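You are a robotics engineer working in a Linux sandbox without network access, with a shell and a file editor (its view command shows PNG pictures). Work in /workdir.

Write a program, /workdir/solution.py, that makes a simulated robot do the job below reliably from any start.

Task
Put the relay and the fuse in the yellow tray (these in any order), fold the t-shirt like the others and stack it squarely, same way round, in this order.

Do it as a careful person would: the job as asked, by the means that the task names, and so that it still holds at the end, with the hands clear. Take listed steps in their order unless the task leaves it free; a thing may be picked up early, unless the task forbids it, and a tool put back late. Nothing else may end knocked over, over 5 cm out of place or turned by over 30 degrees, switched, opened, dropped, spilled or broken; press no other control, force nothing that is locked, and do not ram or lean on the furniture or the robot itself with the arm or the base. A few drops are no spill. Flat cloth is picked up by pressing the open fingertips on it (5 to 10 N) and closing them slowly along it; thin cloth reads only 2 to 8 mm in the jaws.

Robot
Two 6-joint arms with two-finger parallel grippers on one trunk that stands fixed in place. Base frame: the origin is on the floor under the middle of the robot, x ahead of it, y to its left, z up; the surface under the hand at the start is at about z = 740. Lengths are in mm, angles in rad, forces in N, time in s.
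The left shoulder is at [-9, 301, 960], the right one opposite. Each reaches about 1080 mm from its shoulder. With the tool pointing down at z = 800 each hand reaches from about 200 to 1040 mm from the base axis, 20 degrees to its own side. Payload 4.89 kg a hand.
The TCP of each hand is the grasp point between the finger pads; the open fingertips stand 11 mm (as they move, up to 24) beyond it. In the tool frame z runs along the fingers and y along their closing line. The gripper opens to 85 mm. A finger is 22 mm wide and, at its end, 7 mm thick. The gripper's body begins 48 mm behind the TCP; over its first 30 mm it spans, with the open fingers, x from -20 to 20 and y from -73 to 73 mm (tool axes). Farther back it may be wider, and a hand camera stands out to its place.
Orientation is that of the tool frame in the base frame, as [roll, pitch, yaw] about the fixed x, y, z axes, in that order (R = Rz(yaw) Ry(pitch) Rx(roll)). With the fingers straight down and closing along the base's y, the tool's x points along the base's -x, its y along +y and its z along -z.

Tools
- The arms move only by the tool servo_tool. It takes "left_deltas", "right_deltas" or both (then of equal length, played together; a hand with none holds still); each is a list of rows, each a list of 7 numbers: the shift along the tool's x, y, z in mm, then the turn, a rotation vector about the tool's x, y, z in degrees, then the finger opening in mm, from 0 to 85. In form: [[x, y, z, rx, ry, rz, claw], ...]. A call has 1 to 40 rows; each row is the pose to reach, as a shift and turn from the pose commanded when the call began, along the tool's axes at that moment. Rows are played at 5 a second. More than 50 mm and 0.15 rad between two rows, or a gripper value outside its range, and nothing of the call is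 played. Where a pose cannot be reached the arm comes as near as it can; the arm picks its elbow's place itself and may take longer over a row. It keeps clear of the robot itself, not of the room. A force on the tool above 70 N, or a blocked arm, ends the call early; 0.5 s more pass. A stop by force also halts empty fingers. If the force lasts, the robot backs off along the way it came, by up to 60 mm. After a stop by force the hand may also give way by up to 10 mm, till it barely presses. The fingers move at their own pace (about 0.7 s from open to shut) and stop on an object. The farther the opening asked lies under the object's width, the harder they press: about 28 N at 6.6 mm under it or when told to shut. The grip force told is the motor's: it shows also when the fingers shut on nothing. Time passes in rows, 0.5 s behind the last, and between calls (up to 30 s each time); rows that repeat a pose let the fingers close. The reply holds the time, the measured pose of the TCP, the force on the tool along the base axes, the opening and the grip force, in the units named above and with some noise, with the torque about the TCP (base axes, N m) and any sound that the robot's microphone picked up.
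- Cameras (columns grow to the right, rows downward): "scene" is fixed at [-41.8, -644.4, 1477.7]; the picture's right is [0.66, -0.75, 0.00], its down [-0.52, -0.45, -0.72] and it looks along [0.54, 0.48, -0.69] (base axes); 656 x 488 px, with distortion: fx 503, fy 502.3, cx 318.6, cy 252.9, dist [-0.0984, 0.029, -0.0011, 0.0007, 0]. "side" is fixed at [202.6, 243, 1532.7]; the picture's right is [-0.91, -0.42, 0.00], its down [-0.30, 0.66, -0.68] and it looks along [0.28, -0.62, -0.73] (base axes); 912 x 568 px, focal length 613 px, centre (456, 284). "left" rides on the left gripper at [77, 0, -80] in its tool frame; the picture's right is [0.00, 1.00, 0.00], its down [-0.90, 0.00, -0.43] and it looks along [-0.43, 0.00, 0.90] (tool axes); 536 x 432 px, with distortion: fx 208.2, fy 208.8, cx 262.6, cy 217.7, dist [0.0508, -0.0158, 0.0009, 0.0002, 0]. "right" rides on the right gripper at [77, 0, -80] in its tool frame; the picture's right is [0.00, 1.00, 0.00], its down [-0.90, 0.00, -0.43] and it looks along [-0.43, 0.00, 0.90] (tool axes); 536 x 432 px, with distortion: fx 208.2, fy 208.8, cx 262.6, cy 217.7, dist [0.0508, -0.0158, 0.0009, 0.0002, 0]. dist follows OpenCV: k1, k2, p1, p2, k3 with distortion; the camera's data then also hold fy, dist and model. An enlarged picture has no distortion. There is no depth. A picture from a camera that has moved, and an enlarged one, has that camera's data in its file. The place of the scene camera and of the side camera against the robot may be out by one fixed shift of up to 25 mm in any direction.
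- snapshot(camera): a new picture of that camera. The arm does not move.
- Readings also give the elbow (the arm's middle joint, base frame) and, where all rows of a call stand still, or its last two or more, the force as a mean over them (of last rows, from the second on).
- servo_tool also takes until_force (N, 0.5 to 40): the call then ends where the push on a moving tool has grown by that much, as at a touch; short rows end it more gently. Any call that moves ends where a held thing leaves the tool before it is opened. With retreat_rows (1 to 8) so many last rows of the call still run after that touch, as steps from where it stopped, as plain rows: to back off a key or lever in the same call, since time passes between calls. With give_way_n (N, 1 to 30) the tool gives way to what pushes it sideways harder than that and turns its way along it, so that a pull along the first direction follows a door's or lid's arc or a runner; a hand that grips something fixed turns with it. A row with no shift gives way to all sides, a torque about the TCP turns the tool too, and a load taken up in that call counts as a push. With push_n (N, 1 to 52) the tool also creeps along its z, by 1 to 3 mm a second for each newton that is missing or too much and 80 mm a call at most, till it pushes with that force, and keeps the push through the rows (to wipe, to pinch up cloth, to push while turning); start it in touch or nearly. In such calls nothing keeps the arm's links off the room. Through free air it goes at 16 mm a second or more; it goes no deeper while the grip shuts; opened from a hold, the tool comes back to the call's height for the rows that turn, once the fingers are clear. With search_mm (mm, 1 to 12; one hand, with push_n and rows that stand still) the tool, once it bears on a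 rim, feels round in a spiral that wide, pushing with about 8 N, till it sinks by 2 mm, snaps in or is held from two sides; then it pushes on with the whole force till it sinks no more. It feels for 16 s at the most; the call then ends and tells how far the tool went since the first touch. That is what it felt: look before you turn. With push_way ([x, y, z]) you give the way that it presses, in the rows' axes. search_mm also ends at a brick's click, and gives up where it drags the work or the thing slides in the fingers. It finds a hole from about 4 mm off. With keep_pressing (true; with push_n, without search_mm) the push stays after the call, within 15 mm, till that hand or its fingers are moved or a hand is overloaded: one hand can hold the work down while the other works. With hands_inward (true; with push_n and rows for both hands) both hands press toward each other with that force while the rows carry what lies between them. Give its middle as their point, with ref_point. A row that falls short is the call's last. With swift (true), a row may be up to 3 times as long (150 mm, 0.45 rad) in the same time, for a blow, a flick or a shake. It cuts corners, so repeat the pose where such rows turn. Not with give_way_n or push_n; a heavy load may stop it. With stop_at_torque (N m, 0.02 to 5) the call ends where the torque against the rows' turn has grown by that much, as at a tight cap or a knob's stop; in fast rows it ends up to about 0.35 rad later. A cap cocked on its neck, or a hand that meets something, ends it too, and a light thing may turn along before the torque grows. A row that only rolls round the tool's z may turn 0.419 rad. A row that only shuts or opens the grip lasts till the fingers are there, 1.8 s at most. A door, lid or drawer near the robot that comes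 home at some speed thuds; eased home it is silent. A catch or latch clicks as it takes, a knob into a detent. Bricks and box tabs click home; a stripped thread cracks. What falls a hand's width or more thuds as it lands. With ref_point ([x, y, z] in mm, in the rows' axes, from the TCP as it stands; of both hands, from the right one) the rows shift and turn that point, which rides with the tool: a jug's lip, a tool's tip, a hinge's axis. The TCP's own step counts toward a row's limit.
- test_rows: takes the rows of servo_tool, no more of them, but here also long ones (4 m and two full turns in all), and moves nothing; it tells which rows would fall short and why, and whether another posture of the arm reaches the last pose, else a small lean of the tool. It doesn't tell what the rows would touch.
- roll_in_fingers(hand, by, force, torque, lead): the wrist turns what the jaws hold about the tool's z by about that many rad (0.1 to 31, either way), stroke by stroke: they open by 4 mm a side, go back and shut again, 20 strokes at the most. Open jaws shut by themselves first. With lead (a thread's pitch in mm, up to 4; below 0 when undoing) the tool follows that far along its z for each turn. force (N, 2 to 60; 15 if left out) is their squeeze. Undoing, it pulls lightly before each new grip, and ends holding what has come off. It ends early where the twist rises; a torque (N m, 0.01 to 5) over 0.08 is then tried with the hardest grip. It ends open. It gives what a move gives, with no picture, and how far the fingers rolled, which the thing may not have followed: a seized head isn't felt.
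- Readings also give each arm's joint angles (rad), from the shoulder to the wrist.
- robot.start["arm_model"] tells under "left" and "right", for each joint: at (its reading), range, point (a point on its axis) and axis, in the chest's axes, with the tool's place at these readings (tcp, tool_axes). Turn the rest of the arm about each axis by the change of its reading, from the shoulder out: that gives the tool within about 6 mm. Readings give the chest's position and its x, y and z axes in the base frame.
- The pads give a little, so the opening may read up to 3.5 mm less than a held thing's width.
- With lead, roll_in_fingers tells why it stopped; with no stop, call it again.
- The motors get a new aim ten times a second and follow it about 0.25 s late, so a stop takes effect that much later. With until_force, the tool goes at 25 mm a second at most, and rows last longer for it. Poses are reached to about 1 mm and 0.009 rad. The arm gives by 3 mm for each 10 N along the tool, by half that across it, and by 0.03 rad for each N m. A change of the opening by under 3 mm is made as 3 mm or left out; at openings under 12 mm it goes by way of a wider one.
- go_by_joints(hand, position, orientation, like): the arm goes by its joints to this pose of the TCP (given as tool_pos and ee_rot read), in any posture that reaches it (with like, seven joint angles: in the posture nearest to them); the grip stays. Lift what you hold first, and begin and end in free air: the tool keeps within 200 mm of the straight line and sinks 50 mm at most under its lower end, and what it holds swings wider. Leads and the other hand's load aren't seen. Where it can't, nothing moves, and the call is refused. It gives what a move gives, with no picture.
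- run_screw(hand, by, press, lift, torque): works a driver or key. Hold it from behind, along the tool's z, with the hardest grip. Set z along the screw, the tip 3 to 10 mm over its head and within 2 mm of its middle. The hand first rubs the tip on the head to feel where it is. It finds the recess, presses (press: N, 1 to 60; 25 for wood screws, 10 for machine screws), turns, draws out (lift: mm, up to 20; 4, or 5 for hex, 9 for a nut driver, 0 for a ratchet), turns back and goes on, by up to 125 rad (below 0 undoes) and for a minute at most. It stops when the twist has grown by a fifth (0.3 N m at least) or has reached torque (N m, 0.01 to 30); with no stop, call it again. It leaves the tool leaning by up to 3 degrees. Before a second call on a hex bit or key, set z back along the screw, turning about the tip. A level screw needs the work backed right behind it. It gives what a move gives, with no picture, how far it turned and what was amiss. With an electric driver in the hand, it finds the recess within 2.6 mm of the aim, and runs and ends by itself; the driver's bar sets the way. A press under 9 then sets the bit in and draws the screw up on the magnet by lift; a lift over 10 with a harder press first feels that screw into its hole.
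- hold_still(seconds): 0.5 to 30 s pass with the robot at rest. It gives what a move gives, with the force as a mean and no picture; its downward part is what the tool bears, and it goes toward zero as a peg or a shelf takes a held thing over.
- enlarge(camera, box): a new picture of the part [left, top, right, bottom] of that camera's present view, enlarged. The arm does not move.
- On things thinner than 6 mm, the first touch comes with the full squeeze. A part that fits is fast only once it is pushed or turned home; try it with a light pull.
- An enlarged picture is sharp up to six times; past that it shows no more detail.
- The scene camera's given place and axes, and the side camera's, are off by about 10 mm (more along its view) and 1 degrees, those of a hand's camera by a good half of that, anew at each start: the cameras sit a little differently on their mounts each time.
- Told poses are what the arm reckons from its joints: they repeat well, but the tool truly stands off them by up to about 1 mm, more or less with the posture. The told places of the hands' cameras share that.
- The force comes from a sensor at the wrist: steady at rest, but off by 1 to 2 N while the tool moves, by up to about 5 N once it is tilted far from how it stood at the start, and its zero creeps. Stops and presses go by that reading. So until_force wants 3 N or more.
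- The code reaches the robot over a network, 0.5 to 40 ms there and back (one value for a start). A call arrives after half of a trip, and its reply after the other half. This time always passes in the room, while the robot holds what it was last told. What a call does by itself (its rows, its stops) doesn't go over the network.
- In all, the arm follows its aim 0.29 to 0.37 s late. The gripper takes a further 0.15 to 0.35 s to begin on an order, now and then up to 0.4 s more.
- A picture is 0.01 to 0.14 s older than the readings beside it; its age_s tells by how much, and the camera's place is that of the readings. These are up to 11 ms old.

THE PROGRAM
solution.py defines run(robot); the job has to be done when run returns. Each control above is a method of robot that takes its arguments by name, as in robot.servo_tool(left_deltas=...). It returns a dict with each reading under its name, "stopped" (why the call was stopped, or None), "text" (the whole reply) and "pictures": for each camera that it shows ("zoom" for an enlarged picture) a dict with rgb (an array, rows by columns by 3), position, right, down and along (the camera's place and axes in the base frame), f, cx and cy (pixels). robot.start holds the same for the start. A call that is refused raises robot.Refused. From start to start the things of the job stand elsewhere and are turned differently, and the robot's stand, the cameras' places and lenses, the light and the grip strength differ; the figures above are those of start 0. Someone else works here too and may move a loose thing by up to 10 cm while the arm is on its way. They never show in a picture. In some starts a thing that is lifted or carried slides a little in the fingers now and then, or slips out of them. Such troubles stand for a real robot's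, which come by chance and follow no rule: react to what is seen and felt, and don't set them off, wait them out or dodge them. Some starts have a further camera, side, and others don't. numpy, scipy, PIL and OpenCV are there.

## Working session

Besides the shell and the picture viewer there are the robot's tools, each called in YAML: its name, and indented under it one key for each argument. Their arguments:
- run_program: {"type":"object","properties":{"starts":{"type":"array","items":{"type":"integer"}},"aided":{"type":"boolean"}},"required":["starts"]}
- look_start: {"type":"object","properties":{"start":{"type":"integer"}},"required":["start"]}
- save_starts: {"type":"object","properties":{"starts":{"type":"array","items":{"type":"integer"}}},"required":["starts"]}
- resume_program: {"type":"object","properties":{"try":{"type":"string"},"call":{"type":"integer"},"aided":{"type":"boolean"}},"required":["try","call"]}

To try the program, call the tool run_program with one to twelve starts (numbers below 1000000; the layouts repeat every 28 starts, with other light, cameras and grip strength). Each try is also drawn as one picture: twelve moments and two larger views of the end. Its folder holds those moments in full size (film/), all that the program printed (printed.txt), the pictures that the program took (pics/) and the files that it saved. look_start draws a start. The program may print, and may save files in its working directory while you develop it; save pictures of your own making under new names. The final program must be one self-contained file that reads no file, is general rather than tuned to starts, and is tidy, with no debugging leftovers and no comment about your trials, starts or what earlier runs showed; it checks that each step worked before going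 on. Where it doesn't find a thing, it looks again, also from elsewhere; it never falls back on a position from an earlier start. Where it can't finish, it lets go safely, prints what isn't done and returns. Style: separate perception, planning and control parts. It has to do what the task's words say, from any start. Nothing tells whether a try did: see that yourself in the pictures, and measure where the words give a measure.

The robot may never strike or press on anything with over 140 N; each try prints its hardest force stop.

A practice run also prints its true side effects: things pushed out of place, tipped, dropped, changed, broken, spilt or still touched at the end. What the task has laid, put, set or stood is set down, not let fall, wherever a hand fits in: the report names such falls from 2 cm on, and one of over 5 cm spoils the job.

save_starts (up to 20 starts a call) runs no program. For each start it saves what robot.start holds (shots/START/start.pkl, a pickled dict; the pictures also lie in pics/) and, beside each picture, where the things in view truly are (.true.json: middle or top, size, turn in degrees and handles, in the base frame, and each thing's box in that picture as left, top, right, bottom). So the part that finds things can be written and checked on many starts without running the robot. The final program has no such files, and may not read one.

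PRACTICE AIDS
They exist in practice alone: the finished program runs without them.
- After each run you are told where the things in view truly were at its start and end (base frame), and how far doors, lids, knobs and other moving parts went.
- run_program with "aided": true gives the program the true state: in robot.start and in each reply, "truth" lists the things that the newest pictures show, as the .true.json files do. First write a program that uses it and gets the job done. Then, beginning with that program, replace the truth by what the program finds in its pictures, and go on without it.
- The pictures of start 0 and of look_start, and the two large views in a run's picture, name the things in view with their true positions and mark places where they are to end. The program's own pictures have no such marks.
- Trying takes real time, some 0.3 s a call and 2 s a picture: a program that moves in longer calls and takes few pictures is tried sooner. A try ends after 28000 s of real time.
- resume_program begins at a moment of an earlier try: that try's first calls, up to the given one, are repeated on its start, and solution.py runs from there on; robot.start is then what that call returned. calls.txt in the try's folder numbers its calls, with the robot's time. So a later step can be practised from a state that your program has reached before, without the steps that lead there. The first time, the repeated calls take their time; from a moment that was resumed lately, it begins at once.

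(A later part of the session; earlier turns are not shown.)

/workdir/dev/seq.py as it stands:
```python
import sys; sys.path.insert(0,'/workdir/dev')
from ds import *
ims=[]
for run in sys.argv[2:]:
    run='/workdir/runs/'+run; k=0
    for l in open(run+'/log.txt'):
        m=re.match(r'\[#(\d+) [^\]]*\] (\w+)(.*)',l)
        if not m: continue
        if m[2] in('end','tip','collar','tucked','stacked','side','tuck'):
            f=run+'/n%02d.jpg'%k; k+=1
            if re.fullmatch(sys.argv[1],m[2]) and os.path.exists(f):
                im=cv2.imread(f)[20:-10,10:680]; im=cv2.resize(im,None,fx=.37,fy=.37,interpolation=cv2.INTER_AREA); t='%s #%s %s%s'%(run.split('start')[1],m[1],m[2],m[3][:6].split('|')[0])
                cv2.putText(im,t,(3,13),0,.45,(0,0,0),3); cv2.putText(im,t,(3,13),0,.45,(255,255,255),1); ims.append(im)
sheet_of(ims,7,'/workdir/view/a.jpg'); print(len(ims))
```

View /workdir/view/a.jpg

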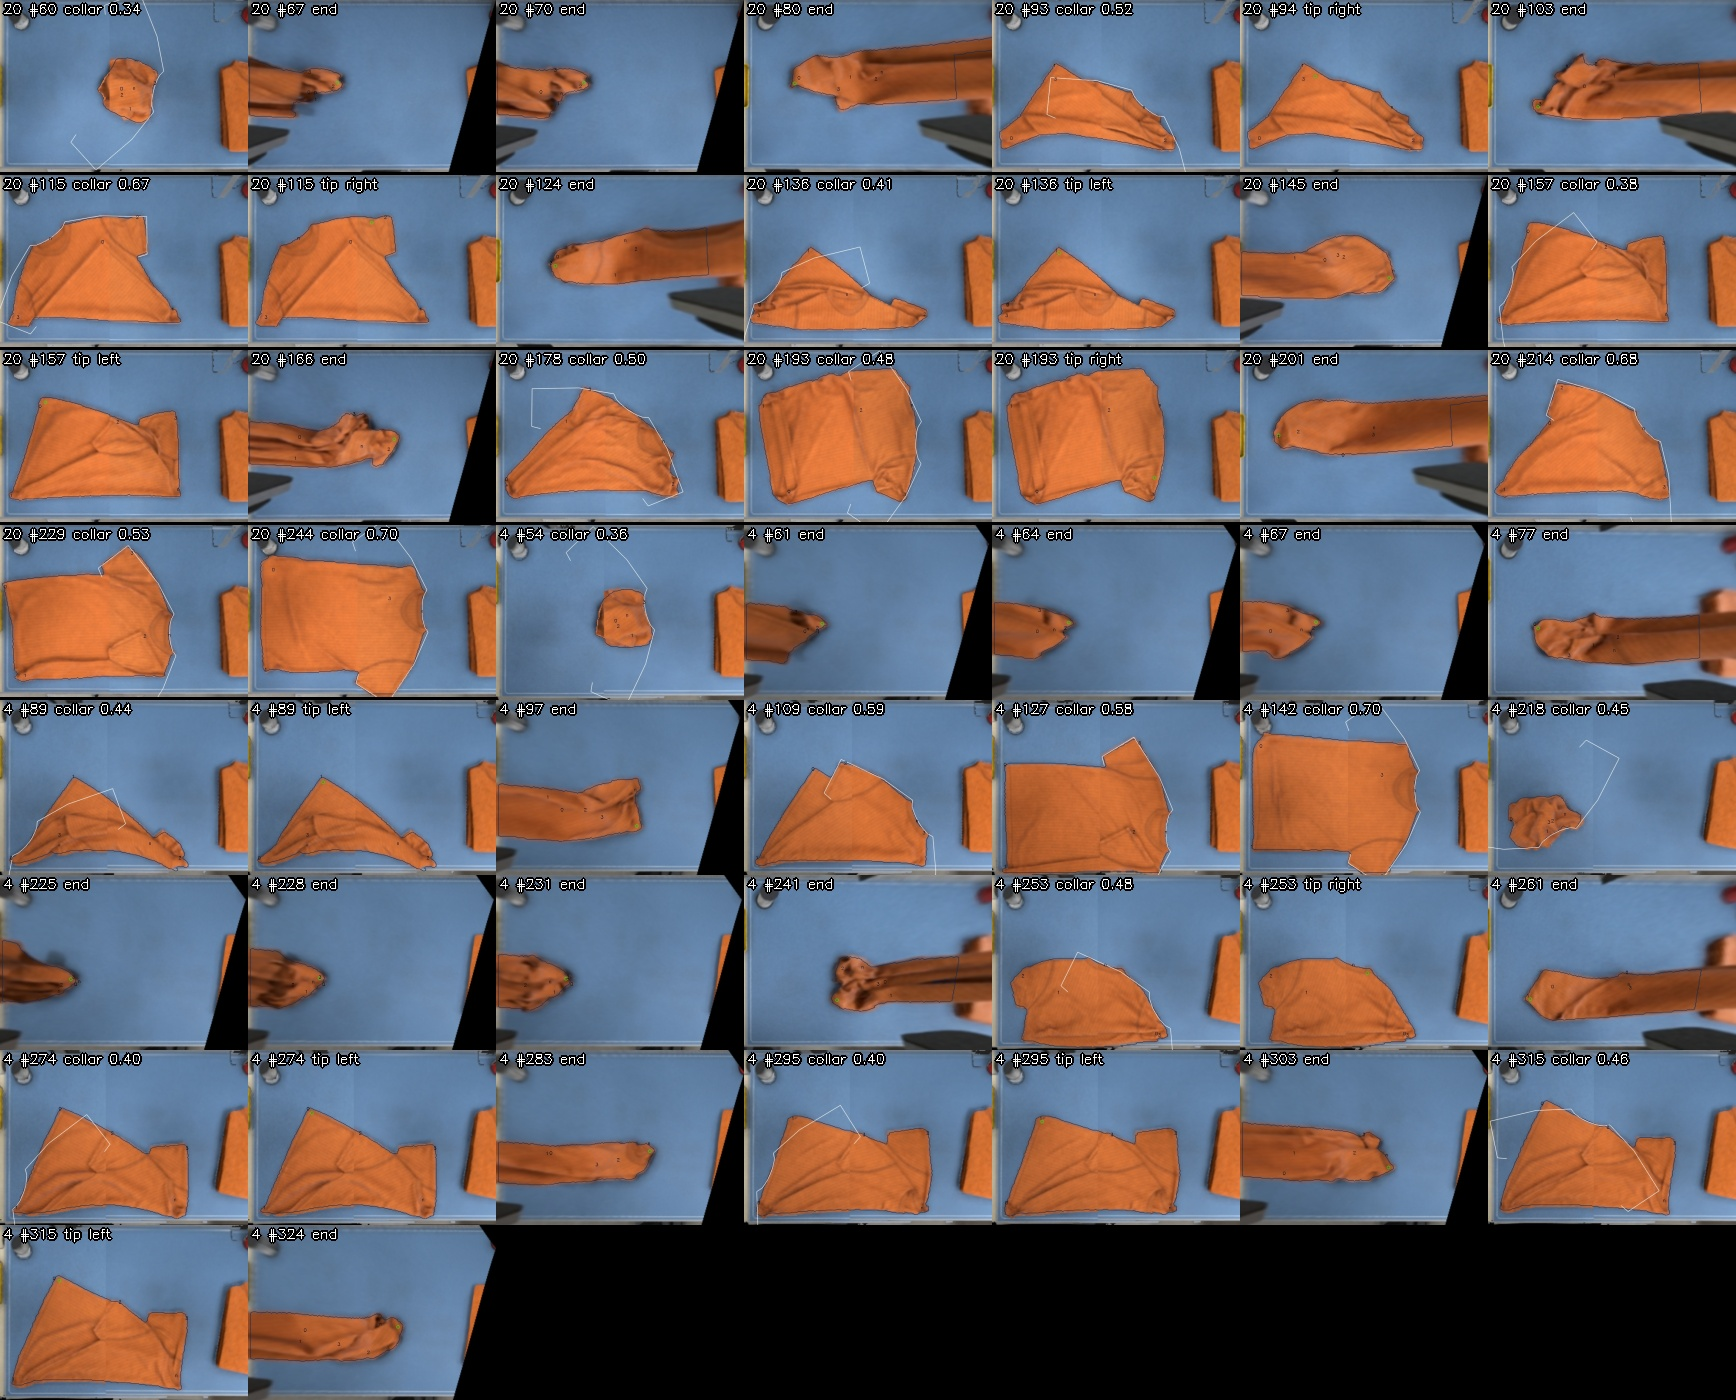

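```bash
cd /workdir; sed -i 's/fx=.37,fy=.37/fx=SC,fy=SC/; s/^ims=\[\]/ims=[]; SC=float(os.environ.get("SC",.37)); ONLY=os.environ.get("ONLY","").split()/; s/and os.path.exists(f):/and os.path.exists(f) and (not ONLY or m[1] in ONLY):/; s/sheet_of(ims,7,/sheet_of(ims,int(2.6\/SC),/' dev/seq.py; SC=.85 ONLY="253 261 274 283 295 303 145 157" python3 dev/seq.py 'end|collar' 020_start4 020_start20; sed -n '/#253 .*anew/,/#297/p' runs/020_start4/log.txt | cut -c1-170
```

```text
8
[#253 t=412.6 real=3677] anew 0.48 120 corner 0.43 [645.2 154. ] |
[#253 t=412.6 real=3677] tip right |
      ~ 351,-342,744 518,54,742 586,200,741 346,-353,741 630,-134,742 top 778
[#255 t=417.4 real=3702] down | R 596 -192 762 -27 0 -0 F-1,0,10 g50.9
[#256 t=419.9 real=3732] shut | R 607 -169 767 -27 0 -0 F0,-2,8 g3.6
[#258 t=422.9 real=3776] hung | R 555 98 1550 -27 44 31 F-0,1,-2 g3.6
      ~ 591,177,870 436,234,835 632,90,1117 573,80,1244 583,93,1493 top 1542
[#261 t=425.7 real=3817] end | R 555 -232 1180 -27 0 25 F-0,2,-1 g3.6
      ~ 542,63,743 504,163,742 599,-238,756 538,-251,878 551,-245,1119 top 1173
[#264 t=430.0 real=3866] down | L 491 154 760 -75 0 -0 F-1,2,8 g50.4 R 555 -232 1180 -27 0 25 F-0,2,-1 g3.6
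[#265 t=432.5 real=3899] shut | L 515 160 765 -75 0 -0 F-2,-0,6 g4.3 R 555 -232 1180 -27 0 25 F-0,2,-1 g3.6
[#268 t=438.4 real=3975] stretched | L 840 255 1255 -75 20 -2 F0,-0,1 g4.0 R 840 -395 1255 -10 16 -1 F1,1,-1 g3.6
      ~ 838,119,830 853,259,1226 898,-119,920 824,-407,941 866,-384,1190 top 1247
[#270 t=441.6 real=4010] draped | L 350 255 775 -75 -8 1 F-0,0,0 g4.0 R 350 -395 775 -10 -17 7 F1,1,2 g3.6
      ~ 757,81,750 350,258,742 657,-130,752 596,-432,747 385,-391,752 top 781
[#274 t=446.3 real=4041] collar 0.40 199683 Patch(centre=([430.3, 248.5]), angle=(-107.62907805266201), length=0, width=0) |
      ~ 757,81,750 356,258,742 657,-130,752 596,-433,747 388,-385,746 top 777
[#274 t=446.3 real=4041] anew 0.40 -108 corner 0.86 [764.9  76.6] |
[#274 t=446.3 real=4041] tip left |
      ~ 757,81,750 356,258,742 657,-130,752 596,-433,747 388,-385,746 top 777
[#277 t=451.2 real=4056] down | L 739 67 760 13 0 0 F-1,1,7 g50.9
[#278 t=453.7 real=4080] shut | L 733 91 765 13 0 0 F-0,-1,3 g4.0
[#280 t=456.7 real=4126] hung | L 555 -227 1550 13 51 -48 F0,-1,-1 g3.6
      ~ 579,-225,1554 588,-366,1132 564,-306,767 557,-318,1008 544,-398,864 top 1558
[#283 t=459.4 real=4171] end | L 555 103 1180 13 0 -25 F-0,-1,-1 g3.1
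      ~ 576,103,1165 575,118,743 549,-170,741 530,-84,755 615,-295,746 top 1169
[#285 t=462.9 real=4215] down | L 555 103 1180 13 0 -25 F-0,-1,-1 g3.1 R 584 -297 762 102 -0 0 F-1,0,11 g51.6
[#286 t=465.5 real=4253] shut | L 555 103 1180 13 0 -25 F-1,-1,-1 g3.1 R 559 -302 767 102 -0 0 F1,0,8 g3.6
[#289 t=471.6 real=4332] stretched | L 840 255 1255 10 20 -2 F0,0,1 g3.1 R 840 -395 1255 95 16 -1 F1,1,-1 g3.6
      ~ 864,261,1250 853,119,812 916,-390,924 846,-177,911 848,-395,1230 top 1250
[#291 t=474.7 real=4367] draped | L 350 255 775 10 -8 1 F-0,-0,1 g3.1 R 350 -395 775 95 -17 7 F0,1,0 g3.6
      ~ 371,260,759 717,127,751 657,-418,750 652,-162,749 346,-397,748 top 768
[#295 t=479.6 real=4393] collar 0.40 220050 Patch(centre=([498.3, 239.6]), angle=(-113.39059999428443), length=0, width=0) |
      ~ 376,266,760 717,127,751 657,-419,750 652,-162,749 354,-397,747 top 770
[#295 t=479.6 real=4393] anew 0.40 -113 corner 0.82 [741.3 140. ] |
[#295 t=479.6 real=4393] tip left |
      ~ 376,266,760 717,127,751 657,-419,750 652,-162,749 354,-397,747 top 770
[#297 t=483.6 real=4403] down | L 705 122 762 29 0 0 F-2,1,6 g50.4
```

View /workdir/view/a.jpg

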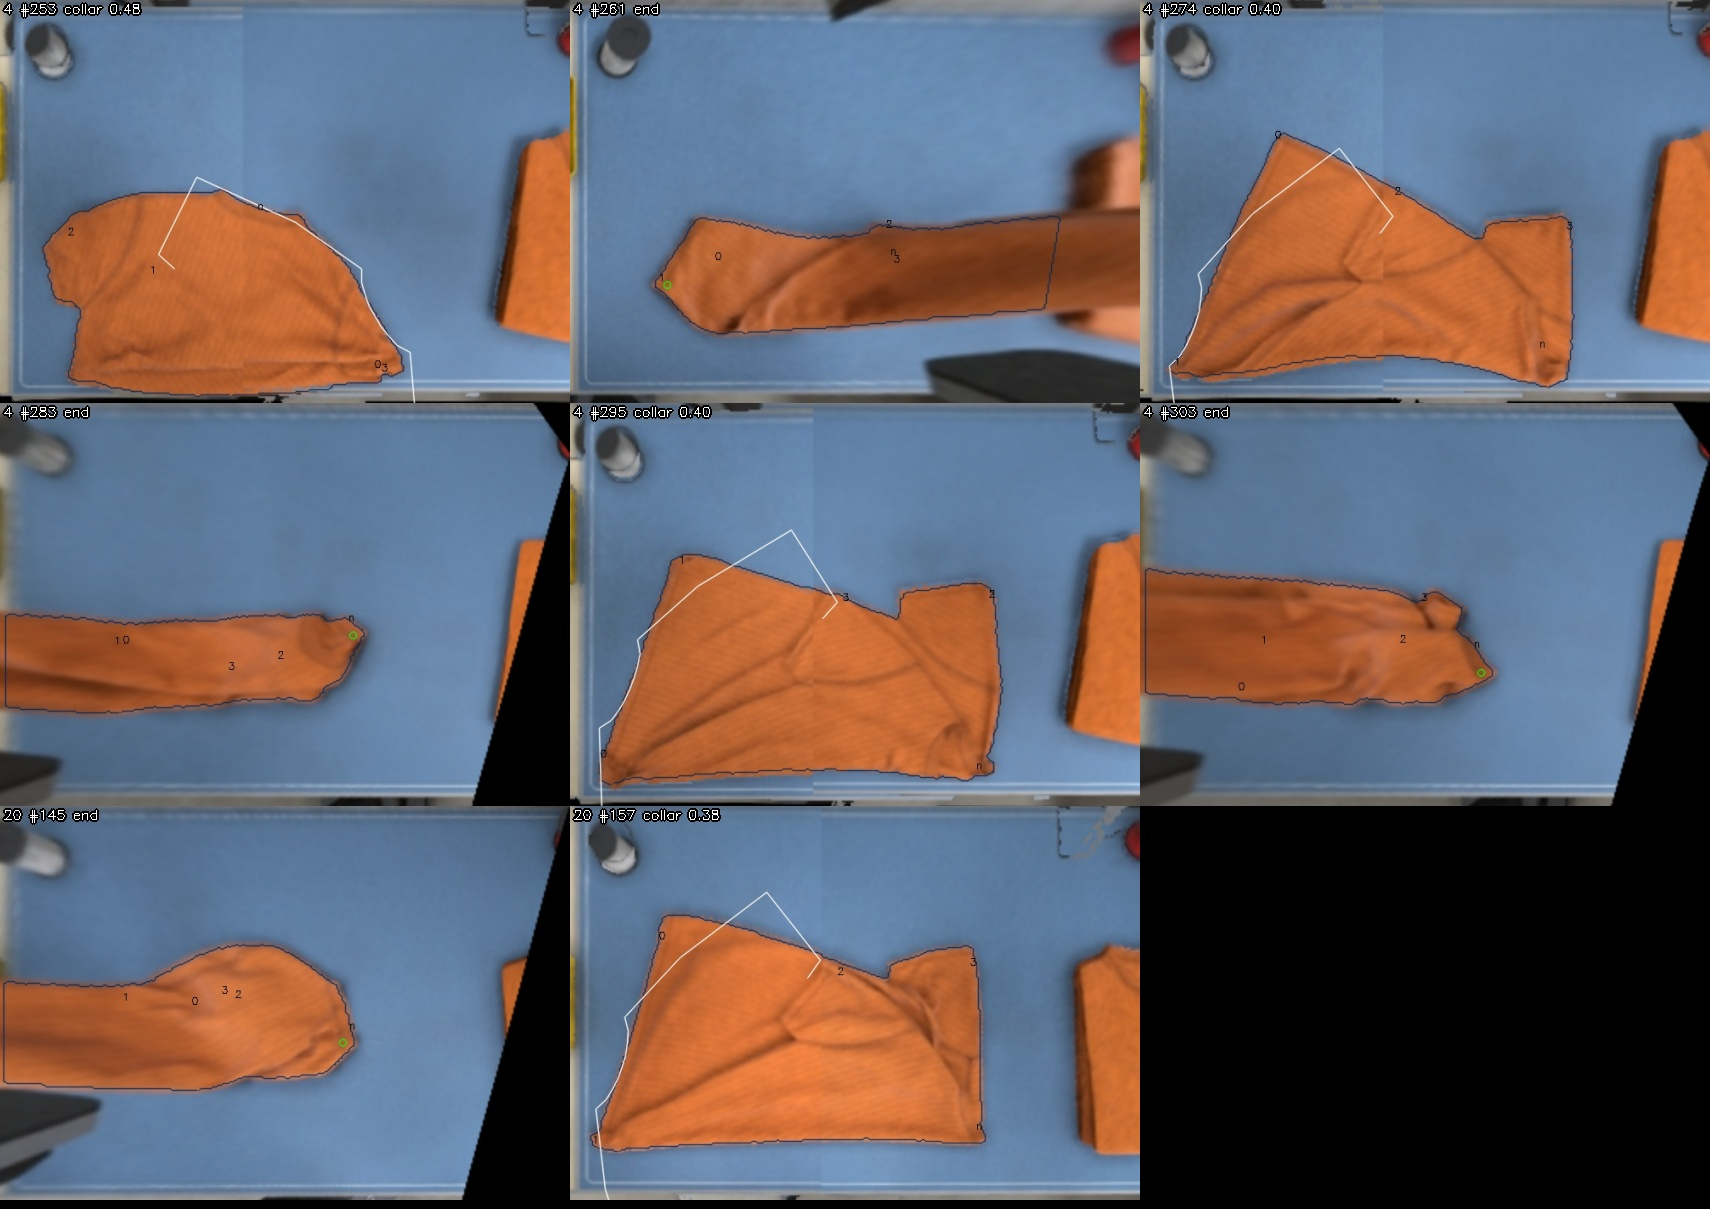

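```bash
cd /workdir; python3 dev/seq.py 'end|collar' 020_start21 020_start9
```

```text
52
```

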